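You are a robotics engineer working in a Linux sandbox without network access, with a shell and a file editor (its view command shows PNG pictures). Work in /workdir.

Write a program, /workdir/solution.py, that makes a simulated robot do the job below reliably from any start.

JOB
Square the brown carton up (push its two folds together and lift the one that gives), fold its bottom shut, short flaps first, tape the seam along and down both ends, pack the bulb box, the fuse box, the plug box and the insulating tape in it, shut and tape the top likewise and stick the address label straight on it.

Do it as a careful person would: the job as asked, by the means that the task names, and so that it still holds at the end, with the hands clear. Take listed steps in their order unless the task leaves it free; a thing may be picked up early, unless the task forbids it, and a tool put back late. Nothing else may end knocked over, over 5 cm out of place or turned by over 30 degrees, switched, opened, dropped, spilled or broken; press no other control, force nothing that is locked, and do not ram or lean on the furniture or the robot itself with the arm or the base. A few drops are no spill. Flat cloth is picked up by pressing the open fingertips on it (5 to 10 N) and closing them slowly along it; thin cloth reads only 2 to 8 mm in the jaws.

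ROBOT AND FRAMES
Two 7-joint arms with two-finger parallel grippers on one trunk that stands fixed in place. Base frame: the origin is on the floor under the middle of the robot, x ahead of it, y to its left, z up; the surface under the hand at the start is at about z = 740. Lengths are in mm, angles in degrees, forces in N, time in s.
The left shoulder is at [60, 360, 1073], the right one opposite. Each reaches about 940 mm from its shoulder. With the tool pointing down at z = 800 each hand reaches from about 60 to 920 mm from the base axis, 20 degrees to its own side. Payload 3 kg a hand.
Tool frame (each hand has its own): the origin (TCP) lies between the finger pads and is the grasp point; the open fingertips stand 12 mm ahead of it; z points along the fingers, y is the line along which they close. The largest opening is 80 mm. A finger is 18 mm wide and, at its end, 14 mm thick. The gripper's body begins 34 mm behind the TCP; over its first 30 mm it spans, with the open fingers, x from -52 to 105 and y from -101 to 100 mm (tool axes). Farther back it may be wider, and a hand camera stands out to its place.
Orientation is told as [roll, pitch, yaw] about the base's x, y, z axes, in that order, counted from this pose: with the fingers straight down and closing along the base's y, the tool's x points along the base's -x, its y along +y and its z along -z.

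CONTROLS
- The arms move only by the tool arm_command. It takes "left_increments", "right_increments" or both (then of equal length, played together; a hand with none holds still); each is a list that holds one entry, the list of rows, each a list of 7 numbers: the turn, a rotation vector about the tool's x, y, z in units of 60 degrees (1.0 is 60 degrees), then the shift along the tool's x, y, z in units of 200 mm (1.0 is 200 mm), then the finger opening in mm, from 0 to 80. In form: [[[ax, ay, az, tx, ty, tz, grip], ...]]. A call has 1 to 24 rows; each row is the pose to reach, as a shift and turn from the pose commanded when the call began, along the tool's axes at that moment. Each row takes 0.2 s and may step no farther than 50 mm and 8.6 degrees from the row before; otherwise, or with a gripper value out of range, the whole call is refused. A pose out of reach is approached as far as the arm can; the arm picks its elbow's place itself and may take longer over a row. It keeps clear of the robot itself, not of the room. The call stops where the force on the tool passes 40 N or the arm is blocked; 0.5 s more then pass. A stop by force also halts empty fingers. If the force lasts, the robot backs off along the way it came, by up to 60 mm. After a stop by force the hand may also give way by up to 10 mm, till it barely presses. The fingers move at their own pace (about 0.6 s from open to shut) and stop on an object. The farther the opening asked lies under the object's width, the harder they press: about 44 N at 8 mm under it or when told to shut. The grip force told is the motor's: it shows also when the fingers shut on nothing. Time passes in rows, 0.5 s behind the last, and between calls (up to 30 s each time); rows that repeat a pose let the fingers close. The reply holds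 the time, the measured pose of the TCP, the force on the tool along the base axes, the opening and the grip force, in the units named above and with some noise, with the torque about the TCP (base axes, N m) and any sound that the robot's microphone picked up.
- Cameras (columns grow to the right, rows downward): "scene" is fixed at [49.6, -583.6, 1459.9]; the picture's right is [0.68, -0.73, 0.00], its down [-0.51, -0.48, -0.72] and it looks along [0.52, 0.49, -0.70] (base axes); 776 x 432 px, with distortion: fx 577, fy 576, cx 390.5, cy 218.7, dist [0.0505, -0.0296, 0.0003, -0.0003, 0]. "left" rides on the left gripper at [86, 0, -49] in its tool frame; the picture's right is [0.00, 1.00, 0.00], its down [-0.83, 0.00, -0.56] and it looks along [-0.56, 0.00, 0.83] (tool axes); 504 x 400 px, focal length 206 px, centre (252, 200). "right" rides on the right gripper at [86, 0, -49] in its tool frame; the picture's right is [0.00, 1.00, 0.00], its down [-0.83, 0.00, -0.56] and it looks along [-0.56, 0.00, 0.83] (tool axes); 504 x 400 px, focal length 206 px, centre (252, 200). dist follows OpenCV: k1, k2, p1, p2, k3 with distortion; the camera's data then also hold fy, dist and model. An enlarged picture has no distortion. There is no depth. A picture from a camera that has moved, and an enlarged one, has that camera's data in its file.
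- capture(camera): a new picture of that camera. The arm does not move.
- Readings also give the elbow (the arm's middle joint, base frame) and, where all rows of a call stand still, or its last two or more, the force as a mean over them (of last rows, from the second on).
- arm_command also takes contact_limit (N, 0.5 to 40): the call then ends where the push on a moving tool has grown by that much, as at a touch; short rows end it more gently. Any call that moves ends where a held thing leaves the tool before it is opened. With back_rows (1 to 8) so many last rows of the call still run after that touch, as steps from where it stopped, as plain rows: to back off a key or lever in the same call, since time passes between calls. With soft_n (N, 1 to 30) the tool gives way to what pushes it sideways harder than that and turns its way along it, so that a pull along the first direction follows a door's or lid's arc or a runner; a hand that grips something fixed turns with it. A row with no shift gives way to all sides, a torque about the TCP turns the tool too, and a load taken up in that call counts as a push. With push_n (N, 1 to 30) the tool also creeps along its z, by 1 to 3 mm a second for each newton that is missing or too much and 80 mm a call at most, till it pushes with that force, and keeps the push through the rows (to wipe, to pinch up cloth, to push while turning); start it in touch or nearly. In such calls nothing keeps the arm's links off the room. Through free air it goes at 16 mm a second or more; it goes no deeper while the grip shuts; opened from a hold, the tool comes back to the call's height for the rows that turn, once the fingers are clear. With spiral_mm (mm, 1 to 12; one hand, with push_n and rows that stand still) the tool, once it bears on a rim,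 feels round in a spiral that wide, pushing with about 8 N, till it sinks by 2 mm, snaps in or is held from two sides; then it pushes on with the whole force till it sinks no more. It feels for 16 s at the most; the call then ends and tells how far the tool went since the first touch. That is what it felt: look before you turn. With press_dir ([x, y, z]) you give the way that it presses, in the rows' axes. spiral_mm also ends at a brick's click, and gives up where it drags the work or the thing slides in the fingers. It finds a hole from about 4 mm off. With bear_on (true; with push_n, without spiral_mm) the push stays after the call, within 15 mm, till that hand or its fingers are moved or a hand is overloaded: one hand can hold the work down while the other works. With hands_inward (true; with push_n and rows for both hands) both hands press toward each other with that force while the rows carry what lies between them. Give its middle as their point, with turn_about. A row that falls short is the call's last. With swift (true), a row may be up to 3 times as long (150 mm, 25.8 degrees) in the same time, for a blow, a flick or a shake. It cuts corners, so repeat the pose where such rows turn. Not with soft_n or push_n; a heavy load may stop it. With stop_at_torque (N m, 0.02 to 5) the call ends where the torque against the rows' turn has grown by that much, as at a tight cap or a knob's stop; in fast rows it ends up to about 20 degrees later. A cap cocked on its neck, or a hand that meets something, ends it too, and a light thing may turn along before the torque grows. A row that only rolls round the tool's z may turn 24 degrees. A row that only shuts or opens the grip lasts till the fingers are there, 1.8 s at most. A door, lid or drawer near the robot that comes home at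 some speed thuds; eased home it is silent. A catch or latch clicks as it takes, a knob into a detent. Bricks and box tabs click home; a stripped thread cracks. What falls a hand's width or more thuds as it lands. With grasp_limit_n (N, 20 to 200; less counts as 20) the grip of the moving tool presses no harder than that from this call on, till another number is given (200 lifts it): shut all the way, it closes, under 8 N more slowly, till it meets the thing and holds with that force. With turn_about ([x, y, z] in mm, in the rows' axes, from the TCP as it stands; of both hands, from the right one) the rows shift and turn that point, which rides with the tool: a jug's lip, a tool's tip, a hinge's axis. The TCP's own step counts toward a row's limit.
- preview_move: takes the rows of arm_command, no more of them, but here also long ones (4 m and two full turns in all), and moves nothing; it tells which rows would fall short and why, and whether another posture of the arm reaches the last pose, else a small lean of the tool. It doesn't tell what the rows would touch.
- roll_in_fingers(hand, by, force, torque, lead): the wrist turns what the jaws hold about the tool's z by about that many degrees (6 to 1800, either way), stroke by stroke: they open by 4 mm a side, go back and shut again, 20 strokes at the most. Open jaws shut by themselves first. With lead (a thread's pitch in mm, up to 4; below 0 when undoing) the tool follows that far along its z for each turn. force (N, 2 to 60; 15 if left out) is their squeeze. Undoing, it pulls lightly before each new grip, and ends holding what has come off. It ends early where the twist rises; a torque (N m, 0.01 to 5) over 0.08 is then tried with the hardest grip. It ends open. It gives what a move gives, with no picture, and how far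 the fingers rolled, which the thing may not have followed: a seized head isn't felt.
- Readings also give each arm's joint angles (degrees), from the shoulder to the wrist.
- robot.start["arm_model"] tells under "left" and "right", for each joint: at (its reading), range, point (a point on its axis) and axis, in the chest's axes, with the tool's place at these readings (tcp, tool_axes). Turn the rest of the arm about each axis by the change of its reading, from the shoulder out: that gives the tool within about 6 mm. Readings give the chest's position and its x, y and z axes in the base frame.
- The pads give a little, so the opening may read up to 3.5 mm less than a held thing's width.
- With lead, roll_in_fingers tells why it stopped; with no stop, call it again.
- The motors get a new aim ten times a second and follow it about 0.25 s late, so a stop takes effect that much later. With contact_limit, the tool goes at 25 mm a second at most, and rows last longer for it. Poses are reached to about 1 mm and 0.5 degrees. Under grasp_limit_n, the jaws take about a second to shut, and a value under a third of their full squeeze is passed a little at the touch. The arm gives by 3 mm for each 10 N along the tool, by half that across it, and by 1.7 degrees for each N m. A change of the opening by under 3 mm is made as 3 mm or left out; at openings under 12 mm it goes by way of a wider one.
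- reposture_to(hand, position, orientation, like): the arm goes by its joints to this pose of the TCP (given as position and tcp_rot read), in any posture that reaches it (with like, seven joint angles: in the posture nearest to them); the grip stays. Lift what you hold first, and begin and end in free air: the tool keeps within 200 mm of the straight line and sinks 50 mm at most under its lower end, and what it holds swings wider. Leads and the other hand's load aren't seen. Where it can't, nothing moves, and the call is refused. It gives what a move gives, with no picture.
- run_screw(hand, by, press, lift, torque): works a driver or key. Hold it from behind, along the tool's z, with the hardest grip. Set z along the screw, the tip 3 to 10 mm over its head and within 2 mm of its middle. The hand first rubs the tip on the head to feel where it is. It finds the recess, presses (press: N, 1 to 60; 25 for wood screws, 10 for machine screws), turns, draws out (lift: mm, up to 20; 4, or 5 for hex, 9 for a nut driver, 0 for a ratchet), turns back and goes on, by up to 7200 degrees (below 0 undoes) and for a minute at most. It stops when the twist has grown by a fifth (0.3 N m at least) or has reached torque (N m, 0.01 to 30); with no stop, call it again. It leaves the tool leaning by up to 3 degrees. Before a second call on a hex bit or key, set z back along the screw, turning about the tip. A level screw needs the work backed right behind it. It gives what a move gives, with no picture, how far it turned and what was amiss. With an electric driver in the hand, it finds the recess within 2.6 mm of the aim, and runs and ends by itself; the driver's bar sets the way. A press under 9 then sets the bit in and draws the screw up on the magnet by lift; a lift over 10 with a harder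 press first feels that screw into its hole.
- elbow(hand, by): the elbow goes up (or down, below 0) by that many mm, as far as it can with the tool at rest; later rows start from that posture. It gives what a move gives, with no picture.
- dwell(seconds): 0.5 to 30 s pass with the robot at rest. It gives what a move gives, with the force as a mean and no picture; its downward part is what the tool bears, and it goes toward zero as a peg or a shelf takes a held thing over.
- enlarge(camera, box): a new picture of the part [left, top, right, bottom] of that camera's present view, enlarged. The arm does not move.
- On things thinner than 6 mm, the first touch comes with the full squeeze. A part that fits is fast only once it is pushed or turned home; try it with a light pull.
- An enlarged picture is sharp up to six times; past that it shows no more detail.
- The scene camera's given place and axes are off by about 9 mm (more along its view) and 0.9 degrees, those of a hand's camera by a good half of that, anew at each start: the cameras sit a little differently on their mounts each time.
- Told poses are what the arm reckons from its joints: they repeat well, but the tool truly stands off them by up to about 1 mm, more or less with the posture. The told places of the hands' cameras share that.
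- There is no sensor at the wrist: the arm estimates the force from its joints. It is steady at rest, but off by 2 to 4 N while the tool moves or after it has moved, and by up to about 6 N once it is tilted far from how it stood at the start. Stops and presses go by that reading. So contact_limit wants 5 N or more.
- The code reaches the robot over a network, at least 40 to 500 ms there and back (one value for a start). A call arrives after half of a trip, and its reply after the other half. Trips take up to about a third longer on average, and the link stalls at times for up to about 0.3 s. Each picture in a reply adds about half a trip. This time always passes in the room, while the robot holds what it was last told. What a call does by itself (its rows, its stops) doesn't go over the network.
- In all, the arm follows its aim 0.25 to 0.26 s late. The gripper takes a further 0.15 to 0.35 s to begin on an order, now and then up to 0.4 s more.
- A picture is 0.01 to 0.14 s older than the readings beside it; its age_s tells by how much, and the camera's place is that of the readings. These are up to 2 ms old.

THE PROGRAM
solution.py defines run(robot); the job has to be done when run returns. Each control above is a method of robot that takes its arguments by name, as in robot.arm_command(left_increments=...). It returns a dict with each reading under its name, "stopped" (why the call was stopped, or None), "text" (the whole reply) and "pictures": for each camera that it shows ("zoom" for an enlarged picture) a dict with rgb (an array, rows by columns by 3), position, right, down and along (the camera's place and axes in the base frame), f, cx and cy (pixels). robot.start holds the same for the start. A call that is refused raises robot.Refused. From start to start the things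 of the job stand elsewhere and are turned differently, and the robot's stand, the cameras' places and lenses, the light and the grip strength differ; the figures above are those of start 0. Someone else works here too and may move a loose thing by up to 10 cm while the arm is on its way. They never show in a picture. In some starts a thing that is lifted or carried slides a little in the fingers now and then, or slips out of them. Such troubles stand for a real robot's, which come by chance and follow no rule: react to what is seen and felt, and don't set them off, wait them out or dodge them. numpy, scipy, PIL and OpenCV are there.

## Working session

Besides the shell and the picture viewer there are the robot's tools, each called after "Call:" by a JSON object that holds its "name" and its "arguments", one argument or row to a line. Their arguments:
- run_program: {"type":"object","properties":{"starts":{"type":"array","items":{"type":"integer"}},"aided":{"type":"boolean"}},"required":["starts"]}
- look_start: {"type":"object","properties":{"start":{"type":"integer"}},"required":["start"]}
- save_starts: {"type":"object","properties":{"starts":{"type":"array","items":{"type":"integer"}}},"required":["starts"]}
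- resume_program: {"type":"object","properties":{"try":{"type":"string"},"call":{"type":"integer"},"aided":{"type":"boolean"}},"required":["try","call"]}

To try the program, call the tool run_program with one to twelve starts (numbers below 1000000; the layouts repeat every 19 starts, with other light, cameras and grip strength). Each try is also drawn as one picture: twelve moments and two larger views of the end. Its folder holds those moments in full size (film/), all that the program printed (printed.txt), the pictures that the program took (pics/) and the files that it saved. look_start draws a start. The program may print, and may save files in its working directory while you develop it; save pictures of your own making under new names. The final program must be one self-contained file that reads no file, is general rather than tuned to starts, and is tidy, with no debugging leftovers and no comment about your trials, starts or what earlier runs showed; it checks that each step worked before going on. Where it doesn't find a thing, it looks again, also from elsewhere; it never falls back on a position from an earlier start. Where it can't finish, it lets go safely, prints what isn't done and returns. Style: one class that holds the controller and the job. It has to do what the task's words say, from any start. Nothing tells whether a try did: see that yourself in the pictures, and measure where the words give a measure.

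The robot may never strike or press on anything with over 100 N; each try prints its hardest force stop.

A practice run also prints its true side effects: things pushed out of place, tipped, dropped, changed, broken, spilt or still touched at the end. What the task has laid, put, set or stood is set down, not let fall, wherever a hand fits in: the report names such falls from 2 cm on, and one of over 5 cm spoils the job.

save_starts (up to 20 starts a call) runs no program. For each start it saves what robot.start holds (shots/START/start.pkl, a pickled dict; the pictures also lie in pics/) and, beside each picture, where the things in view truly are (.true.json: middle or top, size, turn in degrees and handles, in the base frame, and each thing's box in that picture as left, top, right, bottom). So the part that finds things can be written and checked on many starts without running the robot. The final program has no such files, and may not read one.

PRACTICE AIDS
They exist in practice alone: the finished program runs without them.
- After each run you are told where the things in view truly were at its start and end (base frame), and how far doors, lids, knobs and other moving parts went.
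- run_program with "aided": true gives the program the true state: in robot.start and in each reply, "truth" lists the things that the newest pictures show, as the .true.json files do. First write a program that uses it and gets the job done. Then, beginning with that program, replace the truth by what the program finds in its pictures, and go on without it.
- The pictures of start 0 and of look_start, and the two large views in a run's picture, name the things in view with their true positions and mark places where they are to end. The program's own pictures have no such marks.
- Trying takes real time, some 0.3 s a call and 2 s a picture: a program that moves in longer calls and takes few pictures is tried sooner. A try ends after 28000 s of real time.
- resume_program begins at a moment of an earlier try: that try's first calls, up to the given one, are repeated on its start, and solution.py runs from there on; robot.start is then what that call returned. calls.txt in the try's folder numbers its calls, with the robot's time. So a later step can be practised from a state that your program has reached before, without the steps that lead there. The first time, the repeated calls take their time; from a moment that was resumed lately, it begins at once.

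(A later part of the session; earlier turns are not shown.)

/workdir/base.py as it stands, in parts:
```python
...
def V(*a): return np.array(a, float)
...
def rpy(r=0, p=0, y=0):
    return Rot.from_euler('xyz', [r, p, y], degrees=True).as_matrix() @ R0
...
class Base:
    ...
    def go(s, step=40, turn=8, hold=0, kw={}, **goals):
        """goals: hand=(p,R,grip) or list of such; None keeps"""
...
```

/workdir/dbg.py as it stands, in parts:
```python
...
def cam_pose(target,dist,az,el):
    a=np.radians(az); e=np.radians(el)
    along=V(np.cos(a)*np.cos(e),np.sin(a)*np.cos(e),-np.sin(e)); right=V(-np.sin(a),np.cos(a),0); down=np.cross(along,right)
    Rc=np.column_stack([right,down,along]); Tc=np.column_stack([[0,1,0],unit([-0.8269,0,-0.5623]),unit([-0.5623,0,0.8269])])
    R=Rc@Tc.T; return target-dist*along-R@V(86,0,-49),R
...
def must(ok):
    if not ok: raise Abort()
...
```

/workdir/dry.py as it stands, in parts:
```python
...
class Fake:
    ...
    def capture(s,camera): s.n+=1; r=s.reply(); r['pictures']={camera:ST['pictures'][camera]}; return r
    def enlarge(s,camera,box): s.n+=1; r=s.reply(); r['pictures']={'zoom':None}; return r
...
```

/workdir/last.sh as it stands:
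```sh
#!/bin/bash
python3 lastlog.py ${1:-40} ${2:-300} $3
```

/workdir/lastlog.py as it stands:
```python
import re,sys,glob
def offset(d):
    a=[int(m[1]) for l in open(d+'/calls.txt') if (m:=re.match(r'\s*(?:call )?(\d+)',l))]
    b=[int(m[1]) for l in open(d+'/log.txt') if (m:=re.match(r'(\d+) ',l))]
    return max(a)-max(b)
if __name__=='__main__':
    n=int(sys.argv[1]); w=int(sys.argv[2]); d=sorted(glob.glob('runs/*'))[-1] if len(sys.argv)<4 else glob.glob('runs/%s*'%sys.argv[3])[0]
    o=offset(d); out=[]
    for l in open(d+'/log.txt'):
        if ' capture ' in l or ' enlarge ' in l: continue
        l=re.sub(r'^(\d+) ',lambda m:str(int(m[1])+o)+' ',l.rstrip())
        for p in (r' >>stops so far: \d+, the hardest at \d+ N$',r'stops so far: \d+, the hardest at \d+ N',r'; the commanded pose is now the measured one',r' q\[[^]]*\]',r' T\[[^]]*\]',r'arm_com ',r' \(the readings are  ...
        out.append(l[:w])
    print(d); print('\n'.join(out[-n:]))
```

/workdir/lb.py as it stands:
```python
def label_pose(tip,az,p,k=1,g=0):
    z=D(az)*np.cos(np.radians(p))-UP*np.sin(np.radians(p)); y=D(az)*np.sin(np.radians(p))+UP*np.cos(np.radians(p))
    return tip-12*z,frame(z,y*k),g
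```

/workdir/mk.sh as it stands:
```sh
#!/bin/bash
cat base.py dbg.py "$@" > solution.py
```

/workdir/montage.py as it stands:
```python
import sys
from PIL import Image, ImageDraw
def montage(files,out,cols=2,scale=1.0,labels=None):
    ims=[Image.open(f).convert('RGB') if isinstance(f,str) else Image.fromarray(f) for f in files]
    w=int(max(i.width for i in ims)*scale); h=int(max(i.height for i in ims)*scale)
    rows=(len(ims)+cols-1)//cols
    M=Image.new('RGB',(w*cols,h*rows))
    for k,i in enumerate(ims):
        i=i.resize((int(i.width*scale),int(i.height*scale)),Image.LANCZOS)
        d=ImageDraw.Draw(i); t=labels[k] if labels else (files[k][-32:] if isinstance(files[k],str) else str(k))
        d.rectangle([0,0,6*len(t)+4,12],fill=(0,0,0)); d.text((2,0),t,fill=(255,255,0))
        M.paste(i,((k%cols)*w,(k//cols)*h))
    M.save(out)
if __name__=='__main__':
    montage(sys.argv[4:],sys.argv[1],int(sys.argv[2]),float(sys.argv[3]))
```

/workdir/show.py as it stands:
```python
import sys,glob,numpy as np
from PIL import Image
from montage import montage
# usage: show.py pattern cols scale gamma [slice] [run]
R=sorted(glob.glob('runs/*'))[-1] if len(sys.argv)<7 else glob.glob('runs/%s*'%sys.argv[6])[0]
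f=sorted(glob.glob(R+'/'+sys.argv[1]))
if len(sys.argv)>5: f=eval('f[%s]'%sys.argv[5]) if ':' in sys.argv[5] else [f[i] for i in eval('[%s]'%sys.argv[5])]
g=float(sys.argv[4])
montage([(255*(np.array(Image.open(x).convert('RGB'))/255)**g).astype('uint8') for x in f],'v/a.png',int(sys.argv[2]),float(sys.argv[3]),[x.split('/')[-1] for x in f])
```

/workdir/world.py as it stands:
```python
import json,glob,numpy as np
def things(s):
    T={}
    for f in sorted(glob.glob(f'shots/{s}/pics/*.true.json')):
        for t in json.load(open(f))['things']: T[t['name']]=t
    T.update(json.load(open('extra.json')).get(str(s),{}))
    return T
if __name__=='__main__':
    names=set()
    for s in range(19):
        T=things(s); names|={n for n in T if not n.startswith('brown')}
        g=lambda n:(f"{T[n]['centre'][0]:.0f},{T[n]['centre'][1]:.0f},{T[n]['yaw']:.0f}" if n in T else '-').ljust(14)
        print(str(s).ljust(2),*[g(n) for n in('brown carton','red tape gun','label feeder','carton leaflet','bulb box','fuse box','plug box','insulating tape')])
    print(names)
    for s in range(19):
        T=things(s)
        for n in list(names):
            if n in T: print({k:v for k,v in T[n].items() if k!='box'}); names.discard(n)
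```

Call:
{"name": "resume_program", "arguments": {
  "try": "054_start15",
  "call": 355,
  "aided": true
}}

```text
start 15: the program ran to its end; ended at 969 s after 16 calls; force stops 0; side effects: none; picture: runs/055_start15/film.png
truly, at the start (base frame, mm): brown carton middle [427.0, -180.0, 742.0], turned -83.0 degrees; bulb box middle [330.0, 7.0, 760.0], turned -36.0 degrees; brown carton inside top [383.0, -186.0, 818.0], turned -83.0 degrees; fuse box middle [395.0, 105.0, 752.0], turned -99.0 degrees; plug box middle [560.0, 116.0, 760.0], turned -168.0 degrees; insulating tape middle [430.0, 17.0, 749.0], turned 88.0 degrees; address label middle [575.0, -6.0, 815.0], turned -111.0 degrees; label feeder middle [599.0, -15.0, 777.0], turned -111.0 degrees; brown carton back top flap middle [533.0, -319.0, 751.0], turned to 0.0 degrees (shut 90.0, open 0.0); brown carton back wall middle [445.0, -329.0, 751.0], turned to 178.0 degrees (shut 90.0, open 0.0); box file middle [813.0, 65.0, 890.0], turned -88.0 degrees; brown carton right top flap middle [533.0, -354.0, 744.0], turned to -0.0 degrees (shut 90.0, open 0.0); brown carton right wall middle [449.0, -364.0, 744.0], turned to 2.0 degrees (shut 90.0, open 0.0); brown carton back bottom flap middle [356.0, -340.0, 751.0], turned to 0.0 degrees (shut 90.0, open 0.0); brown carton right bottom flap middle [364.0, -374.0, 744.0], turned to -0.0 degrees (shut 90.0, open 0.0); brown carton front top flap middle [515.0, -170.0, 742.0], turned to 0.0 degrees (shut 90.0, open 0.0)
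truly, at the end (base frame, mm): brown carton middle [462.0, -172.0, 792.0], turned 14.0 degrees; address label middle [476.0, -210.0, 845.0], turned -76.0 degrees; brown carton left top flap middle [412.0, -263.0, 839.0], turned to 90.1 degrees (shut 90.0, open 0.0); brown carton front top flap middle [472.0, -209.0, 843.0], turned to 90.3 degrees (shut 90.0, open 0.0); brown carton back top flap middle [494.0, -283.0, 843.0], turned to 90.3 degrees (shut 90.0, open 0.0); brown carton left wall middle [375.0, -274.0, 792.0], turned to 88.5 degrees (shut 90.0, open 0.0); brown carton right top flap middle [555.0, -228.0, 839.0], turned to 90.7 degrees (shut 90.0, open 0.0); brown carton back wall middle [504.0, -320.0, 792.0], turned to 91.5 degrees (shut 90.0, open 0.0); brown carton right wall middle [591.0, -218.0, 792.0], turned to 88.5 degrees (shut 90.0, open 0.0); red tape gun middle [518.0, -578.0, 769.0], turned 11.0 degrees; label feeder middle [599.0, -15.0, 777.0], turned -111.0 degrees; carton leaflet middle [809.0, -280.0, 873.0], turned -92.0 degrees; twine spool middle [788.0, -575.0, 779.0], turned 90.0 degrees
truly, parts that move: brown carton back top flap turns from 90 (shut) to 0 (open) degrees: 0 at the start, 0 to 90.3 on the way, 90.3 at the end; brown carton back wall turns from 90 (shut) to 0 (open) degrees: 178 at the start, 91.5 to 178 on the way, 91.5 at the end; brown carton right top flap turns from 90 (shut) to 0 (open) degrees: -0 at the start, -0 to 90.8 on the way, 90.7 at the end; brown carton right wall turns from 90 (shut) to 0 (open) degrees: 2 at the start, 2 to 88.5 on the way, 88.5 at the end; brown carton back bottom flap turns from 90 (shut) to 0 (open) degrees: 0 at the start, 0 to 0 on the way, 0 at the end; brown carton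 right bottom flap turns from 90 (shut) to 0 (open) degrees: -0 at the start, -0 to -0 on the way, -0 at the end; brown carton front top flap turns from 90 (shut) to 0 (open) degrees: 0 at the start, 0 to 90.3 on the way, 90.3 at the end; brown carton left top flap turns from 90 (shut) to 0 (open) degrees: 90.6 at the start, 90.1 to 90.6 on the way, 90.1 at the end
```

```bash
cd /workdir && ./last.sh 28 330 ; python3 show.py 'pics/*zoom.png' 4 0.9 0.8 -7:
```

```text
runs/055_start15
356 t946.8   |r [490.8 -390.7 1008.8] [-0.5 -23.8 95.0] F[-0.7 -1.3 1.6] w60.1 g0
357 t950.0   |l [458.1 -213.3 982.0] [52.0 -0.2 -75.0] F[0.8 -0.1 1.2] w0.3 g33
358 t952.6   |l [458.5 -213.8 931.4] [52.0 -0.2 -75.3] F[1.0 -0.8 3.1] w0.3 g33
# above u v w 19 -1 47.0 -76.0 50 [849.0, 933.0]
360 t954.3   |l [457.1 -214.8 924.1] [52.0 -0.2 -75.3] F[0.0 0.0 3.4] w0.3 g33
# touch u v w 19 -1 41.0 -76.0 47 [845.0, 925.0]
362 t958.1   |l [439.6 -219.2 890.2] [48.3 -0.2 -75.2] F[0.9 -1.0 2.2] w0.3 g33
# third down u v w 11 -1 24.0 -75.0 24 [845.0, 892.0]
364 t960.7   |l [435.0 -220.7 872.9] [40.1 0.2 -75.2] F[1.8 -1.1 5.2] w0.3 g33
# second down u v w 6 -1 15.0 -75.0 0 [845.0, 874.0]
366 t962.8   |l [434.8 -220.7 872.1] [39.9 -0.2 -75.2] F[-0.4 -0.3 2.7] w12.2 g0
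# open u v w 4 -1 13.0 -76.0 0 [844.0, 870.0]
368 t966.2   |l [413.2 -226.1 898.5] [39.9 -0.1 -75.2] F[2.0 0.1 -0.7] w12.2 g0
# back u v w -1 -1 1.0 -76.0 0 [844.0, 845.0]
370 t968.9   |l [384.8 -234.0 953.3] [39.9 -0.1 -75.2] F[1.1 0.4 -0.5] w12.2 g0
# away u v w -1 -1 1.0 -76.0 0 [844.0, 845.0]
```

View /workdir/v/a.png

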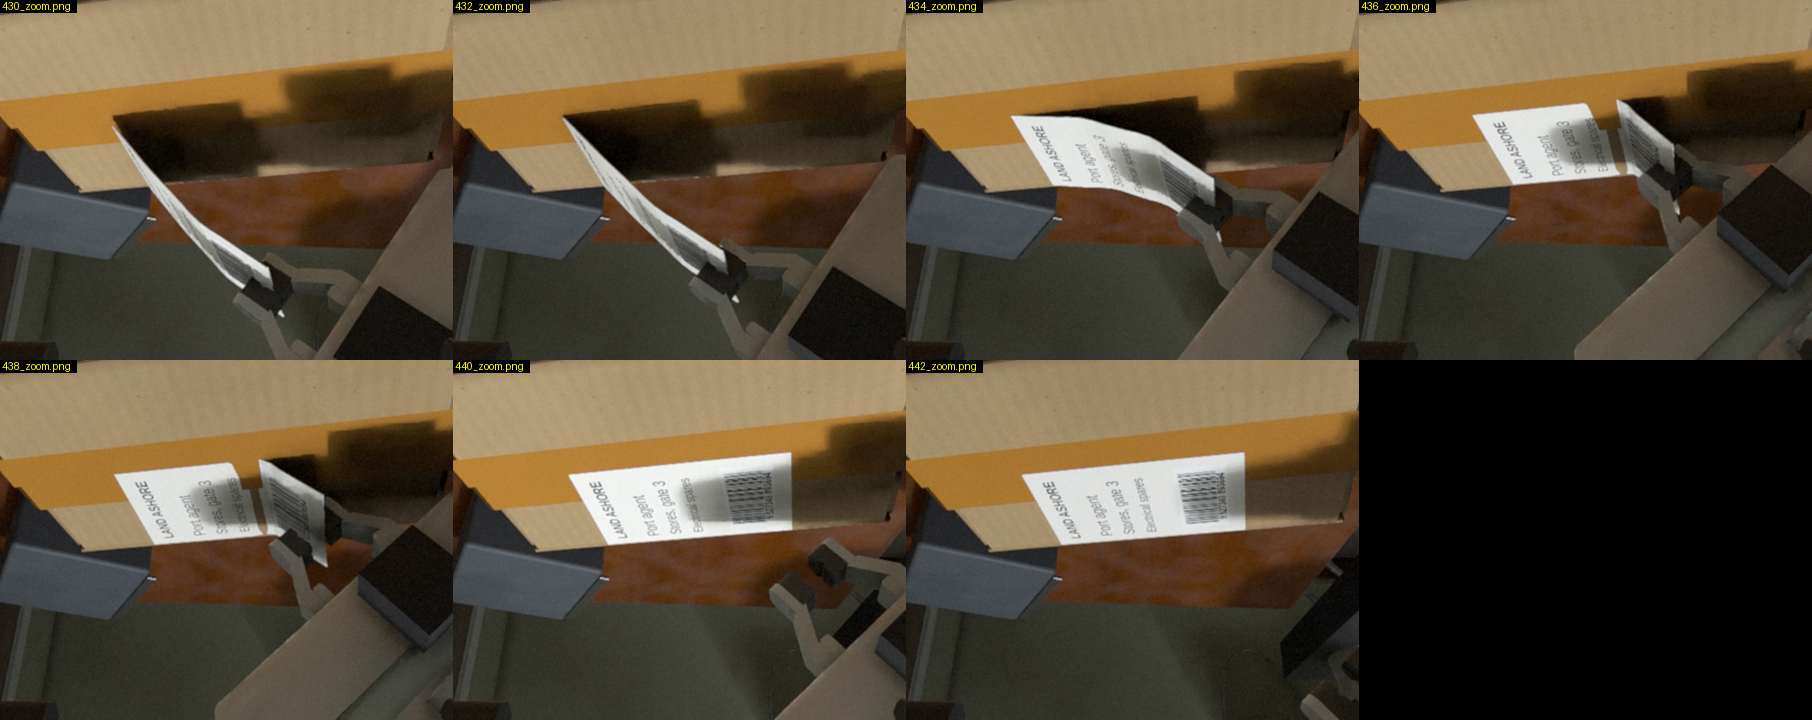

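```bash
cd /workdir; python3 - <<'E'
from montage import montage
from PIL import Image
import numpy as np,glob
ims=[np.array(Image.open(glob.glob(f'shots/{i}/pics/*right.png')[0]).convert('RGB')) for i in range(19)]
montage([(255*(i/255)**.75).astype('uint8') for i in ims],'v/a.png',5,0.75,[str(i) for i in range(19)])
E
python3 - <<'E'
from world import things
import pickle,collections
c=collections.Counter()
for i in range(19):
    T=things(i); c.update(k for k in T if not k.startswith('brown'))
    s=pickle.load(open(f'shots/{i}/start.pkl','rb'))
    print(i,T['brown carton']['centre'] if 'brown carton' in T else None,s['left_position'],s['right_position'],s['chest position'])
print(c)
E
```

```text
0 [550.0, -158.0, 742.0] [582.1, 257.3, 1042.2] [564.1, -277.4, 1032.7] [-0.2, 0.0, 1073.1]
1 [483.0, -180.0, 742.0] [518.5, 129.2, 1025.7] [460.2, -258.9, 1058.2] [-0.1, -0.0, 1073.0]
2 [506.0, -113.0, 742.0] [555.3, 301.4, 1074.6] [517.5, -251.9, 1017.6] [0.0, -0.1, 1073.1]
3 [533.0, -130.0, 742.0] [563.7, 167.7, 1054.0] [586.3, -219.6, 978.1] [0.2, -0.1, 1072.8]
4 [484.0, -167.0, 742.0] [596.6, 142.1, 1070.7] [572.3, -327.7, 1042.8] [-0.1, 0.1, 1073.1]
5 None [639.8, 222.4, 999.0] [582.1, -331.1, 1069.3] [0.2, -0.1, 1073.0]
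6 [387.0, -90.0, 742.0] [512.1, 329.6, 1002.1] [663.6, -210.4, 998.0] [-0.1, 0.2, 1073.2]
7 None [547.4, 223.5, 990.3] [640.7, -148.0, 1019.0] [-0.2, 0.1, 1073.0]
8 [521.0, -150.0, 742.0] [469.6, 213.0, 1016.6] [627.4, -251.7, 1045.0] [0.1, 0.0, 1073.1]
9 [461.0, -103.0, 742.0] [635.3, 245.0, 1047.8] [547.6, -247.1, 995.4] [-0.1, 0.2, 1072.9]
10 [612.0, -171.0, 742.0] [492.3, 208.7, 1004.2] [532.0, -341.5, 977.7] [0.0, 0.1, 1072.9]
11 [573.0, -191.0, 742.0] [663.1, 116.0, 1071.7] [432.1, -286.4, 1056.8] [0.1, 0.1, 1073.2]
12 [424.0, -189.0, 742.0] [562.2, 185.1, 1041.1] [522.1, -279.7, 1070.7] [0.0, 0.2, 1073.0]
13 [621.0, -154.0, 742.0] [652.4, 237.5, 985.1] [589.2, -330.6, 1057.1] [0.1, 0.0, 1072.8]
14 None [471.8, 308.5, 977.0] [482.1, -57.9, 1002.2] [0.1, 0.3, 1073.0]
15 [427.0, -180.0, 742.0] [554.0, 155.5, 999.9] [496.0, -315.1, 1039.2] [-0.1, -0.1, 1073.1]
16 [476.0, -148.0, 742.0] [508.6, 113.9, 1023.4] [465.0, -228.9, 1061.6] [-0.0, 0.0, 1073.0]
17 [433.0, -130.0, 742.0] [531.3, 204.0, 981.7] [475.8, -299.8, 1063.4] [-0.0, 0.1, 1073.1]
18 [406.0, -115.0, 742.0] [489.3, 230.1, 983.6] [635.9, -231.4, 1014.1] [-0.0, -0.2, 1073.1]
Counter({'bulb box': 19, 'fuse box': 19, 'plug box': 19, 'insulating tape': 19, 'address label': 19, 'label feeder': 15, 'red tape gun': 9, 'box file': 9, 'carton leaflet': 6, 'twine spool': 1})
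```

View /workdir/v/a.png

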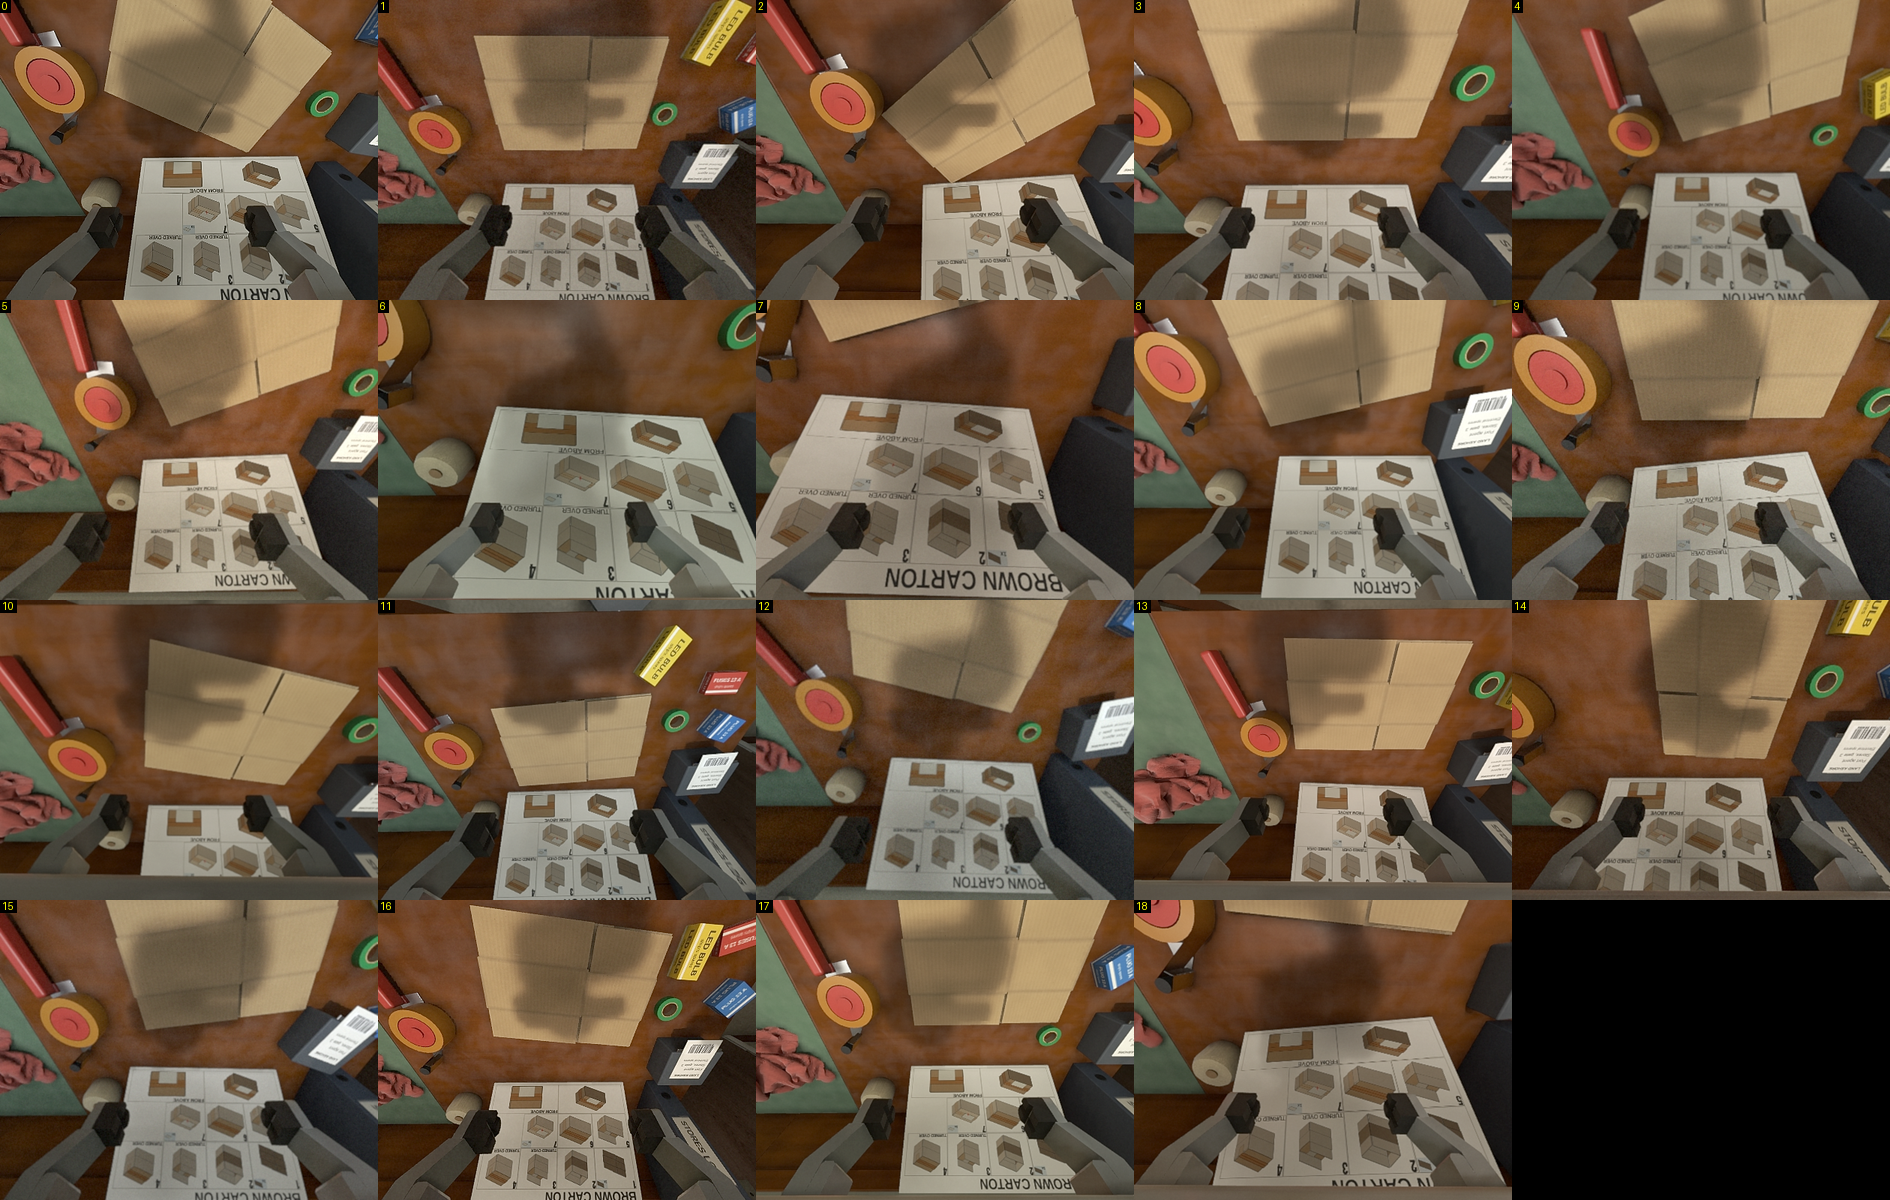

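```bash
cd /workdir && cat > e3.py <<'E'
def main(s,L):
    out=[]
    def shot(h,tg,d,az,el,zoom=True):
        p,R=cam_pose(V(*tg),d,az,el); must(s.go(**{h:(p,R)}))
        r=L.capture(camera=h); out.append((h,'full',r['pictures'][h],{k:v for k,v in r.items() if k not in('pictures','text')}))
        if zoom:
            r=L.enlarge(camera=h,box=[126,100,378,300]); out.append((h,'zoom',r['pictures']['zoom'],{k:v for k,v in r.items() if k not in('pictures','text')}))
    must(s.go(**{h:(V(*s.cmd[h][0][:2],1130),None) for h in s.cmd}))
    must(s.go(left=(V(400,430,1150),rpy(0,0,0))))
    for v in(((480,-270,740),470,0,85),((700,-270,800),470,0,50),((650,-270,780),460,55,56),((650,-270,780),460,-55,56),((520,-520,760),420,10,85)): shot('right',*v)
    must(s.go(right=(V(400,-560,1150),rpy(0,0,0))))
    for v in(((450,20,740),470,0,85),((620,-50,780),460,35,56),((700,-120,800),470,-30,50),((580,-130,780),460,-90,56)): shot('left',*v)
    if 'DRY' not in globals(): pickle.dump((out,L.truth),open('survey.pkl','wb'))
E
./mk.sh e3.py; python3 dry.py - 0 all 2>/dev/null | cut -c1-220
```

```text
1 gap 262 | l [ 554.  155. 1130.] [ 0.  0. -0.] err 0 marg 50(j4) clear (104, 'box file') q[ 18  -4   5 115   0  70  22] | r [ 496. -315. 1130.] [-0.  0.  0.] err 0 marg 34(j4) clear (295, 'roll') q[  1 -21   4 132   2  
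2 gap 293 | l [ 400.  430. 1150.] [-0.  0. -0.] err 0 marg 31(j4) clear (179, 'box file') q[  5 -40 -13 143  -9  77  -3]
3 gap 499 | r [ 490. -270. 1123.] [-0. 29. -0.] err 0 marg 47(j4) clear (288, 'box file') q[  3  -2   7 111   5 100   9]
6 gap 494 | r [ 488. -270. 1120.] [-0. -6. -0.] err 0 marg 36(j4) clear (292, 'box file') q[  3 -25   8 138   3  61  10]
9 gap 514 | r [ 552. -410. 1112.] [-0.  0. 55.] err 0 marg 37(j4) clear (252, 'leaflet') q[  5 -11 -10 125  -2  66 -59]
12 gap 368 | r [ 552. -130. 1112.] [  0.   0. -55.] err 0 marg 40(j7) clear (158, 'box file') q[ 10  -2  14 115   1  67  79]
15 gap 412 | r [ 534. -517. 1094.] [-0. 29. 10.] err 0 marg 51(j7) clear (179, 'box file') q[ -8   8  -6 103 -11  96 -23]
18 gap 559 | r [ 400. -560. 1150.] [-0. -0. -0.] err 0 marg 38(j4) clear (295, 'leaflet') q[-14 -31 -14 136  -7  74 -24]
19 gap 376 | l [ 460.   20. 1123.] [-0. 29. -0.] err 0 marg 33(j4) clear (180, 'box file') q[23 10 11 97 14 98 34]
22 gap 231 | l [ 480. -148. 1112.] [-0.  0. 35.] err 0 marg 31(j7) clear (185, 'box file') q[41 19 12 87 -4 74 88]
25 gap 252 | l [ 517.  -14. 1120.] [ -0.  -6. -30.] err 0 marg 40(j7) clear (162, 'box file') q[ 29   2  11 110  -2  62  10]
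28 gap 367 | l [ 580.   41. 1112.] [ -0.   0. -90.] err 0 marg 65(j4) clear (87, 'box file') q[ 22  10  10 100  -2  70 -57]
dry ok 30 calls 25 s
```

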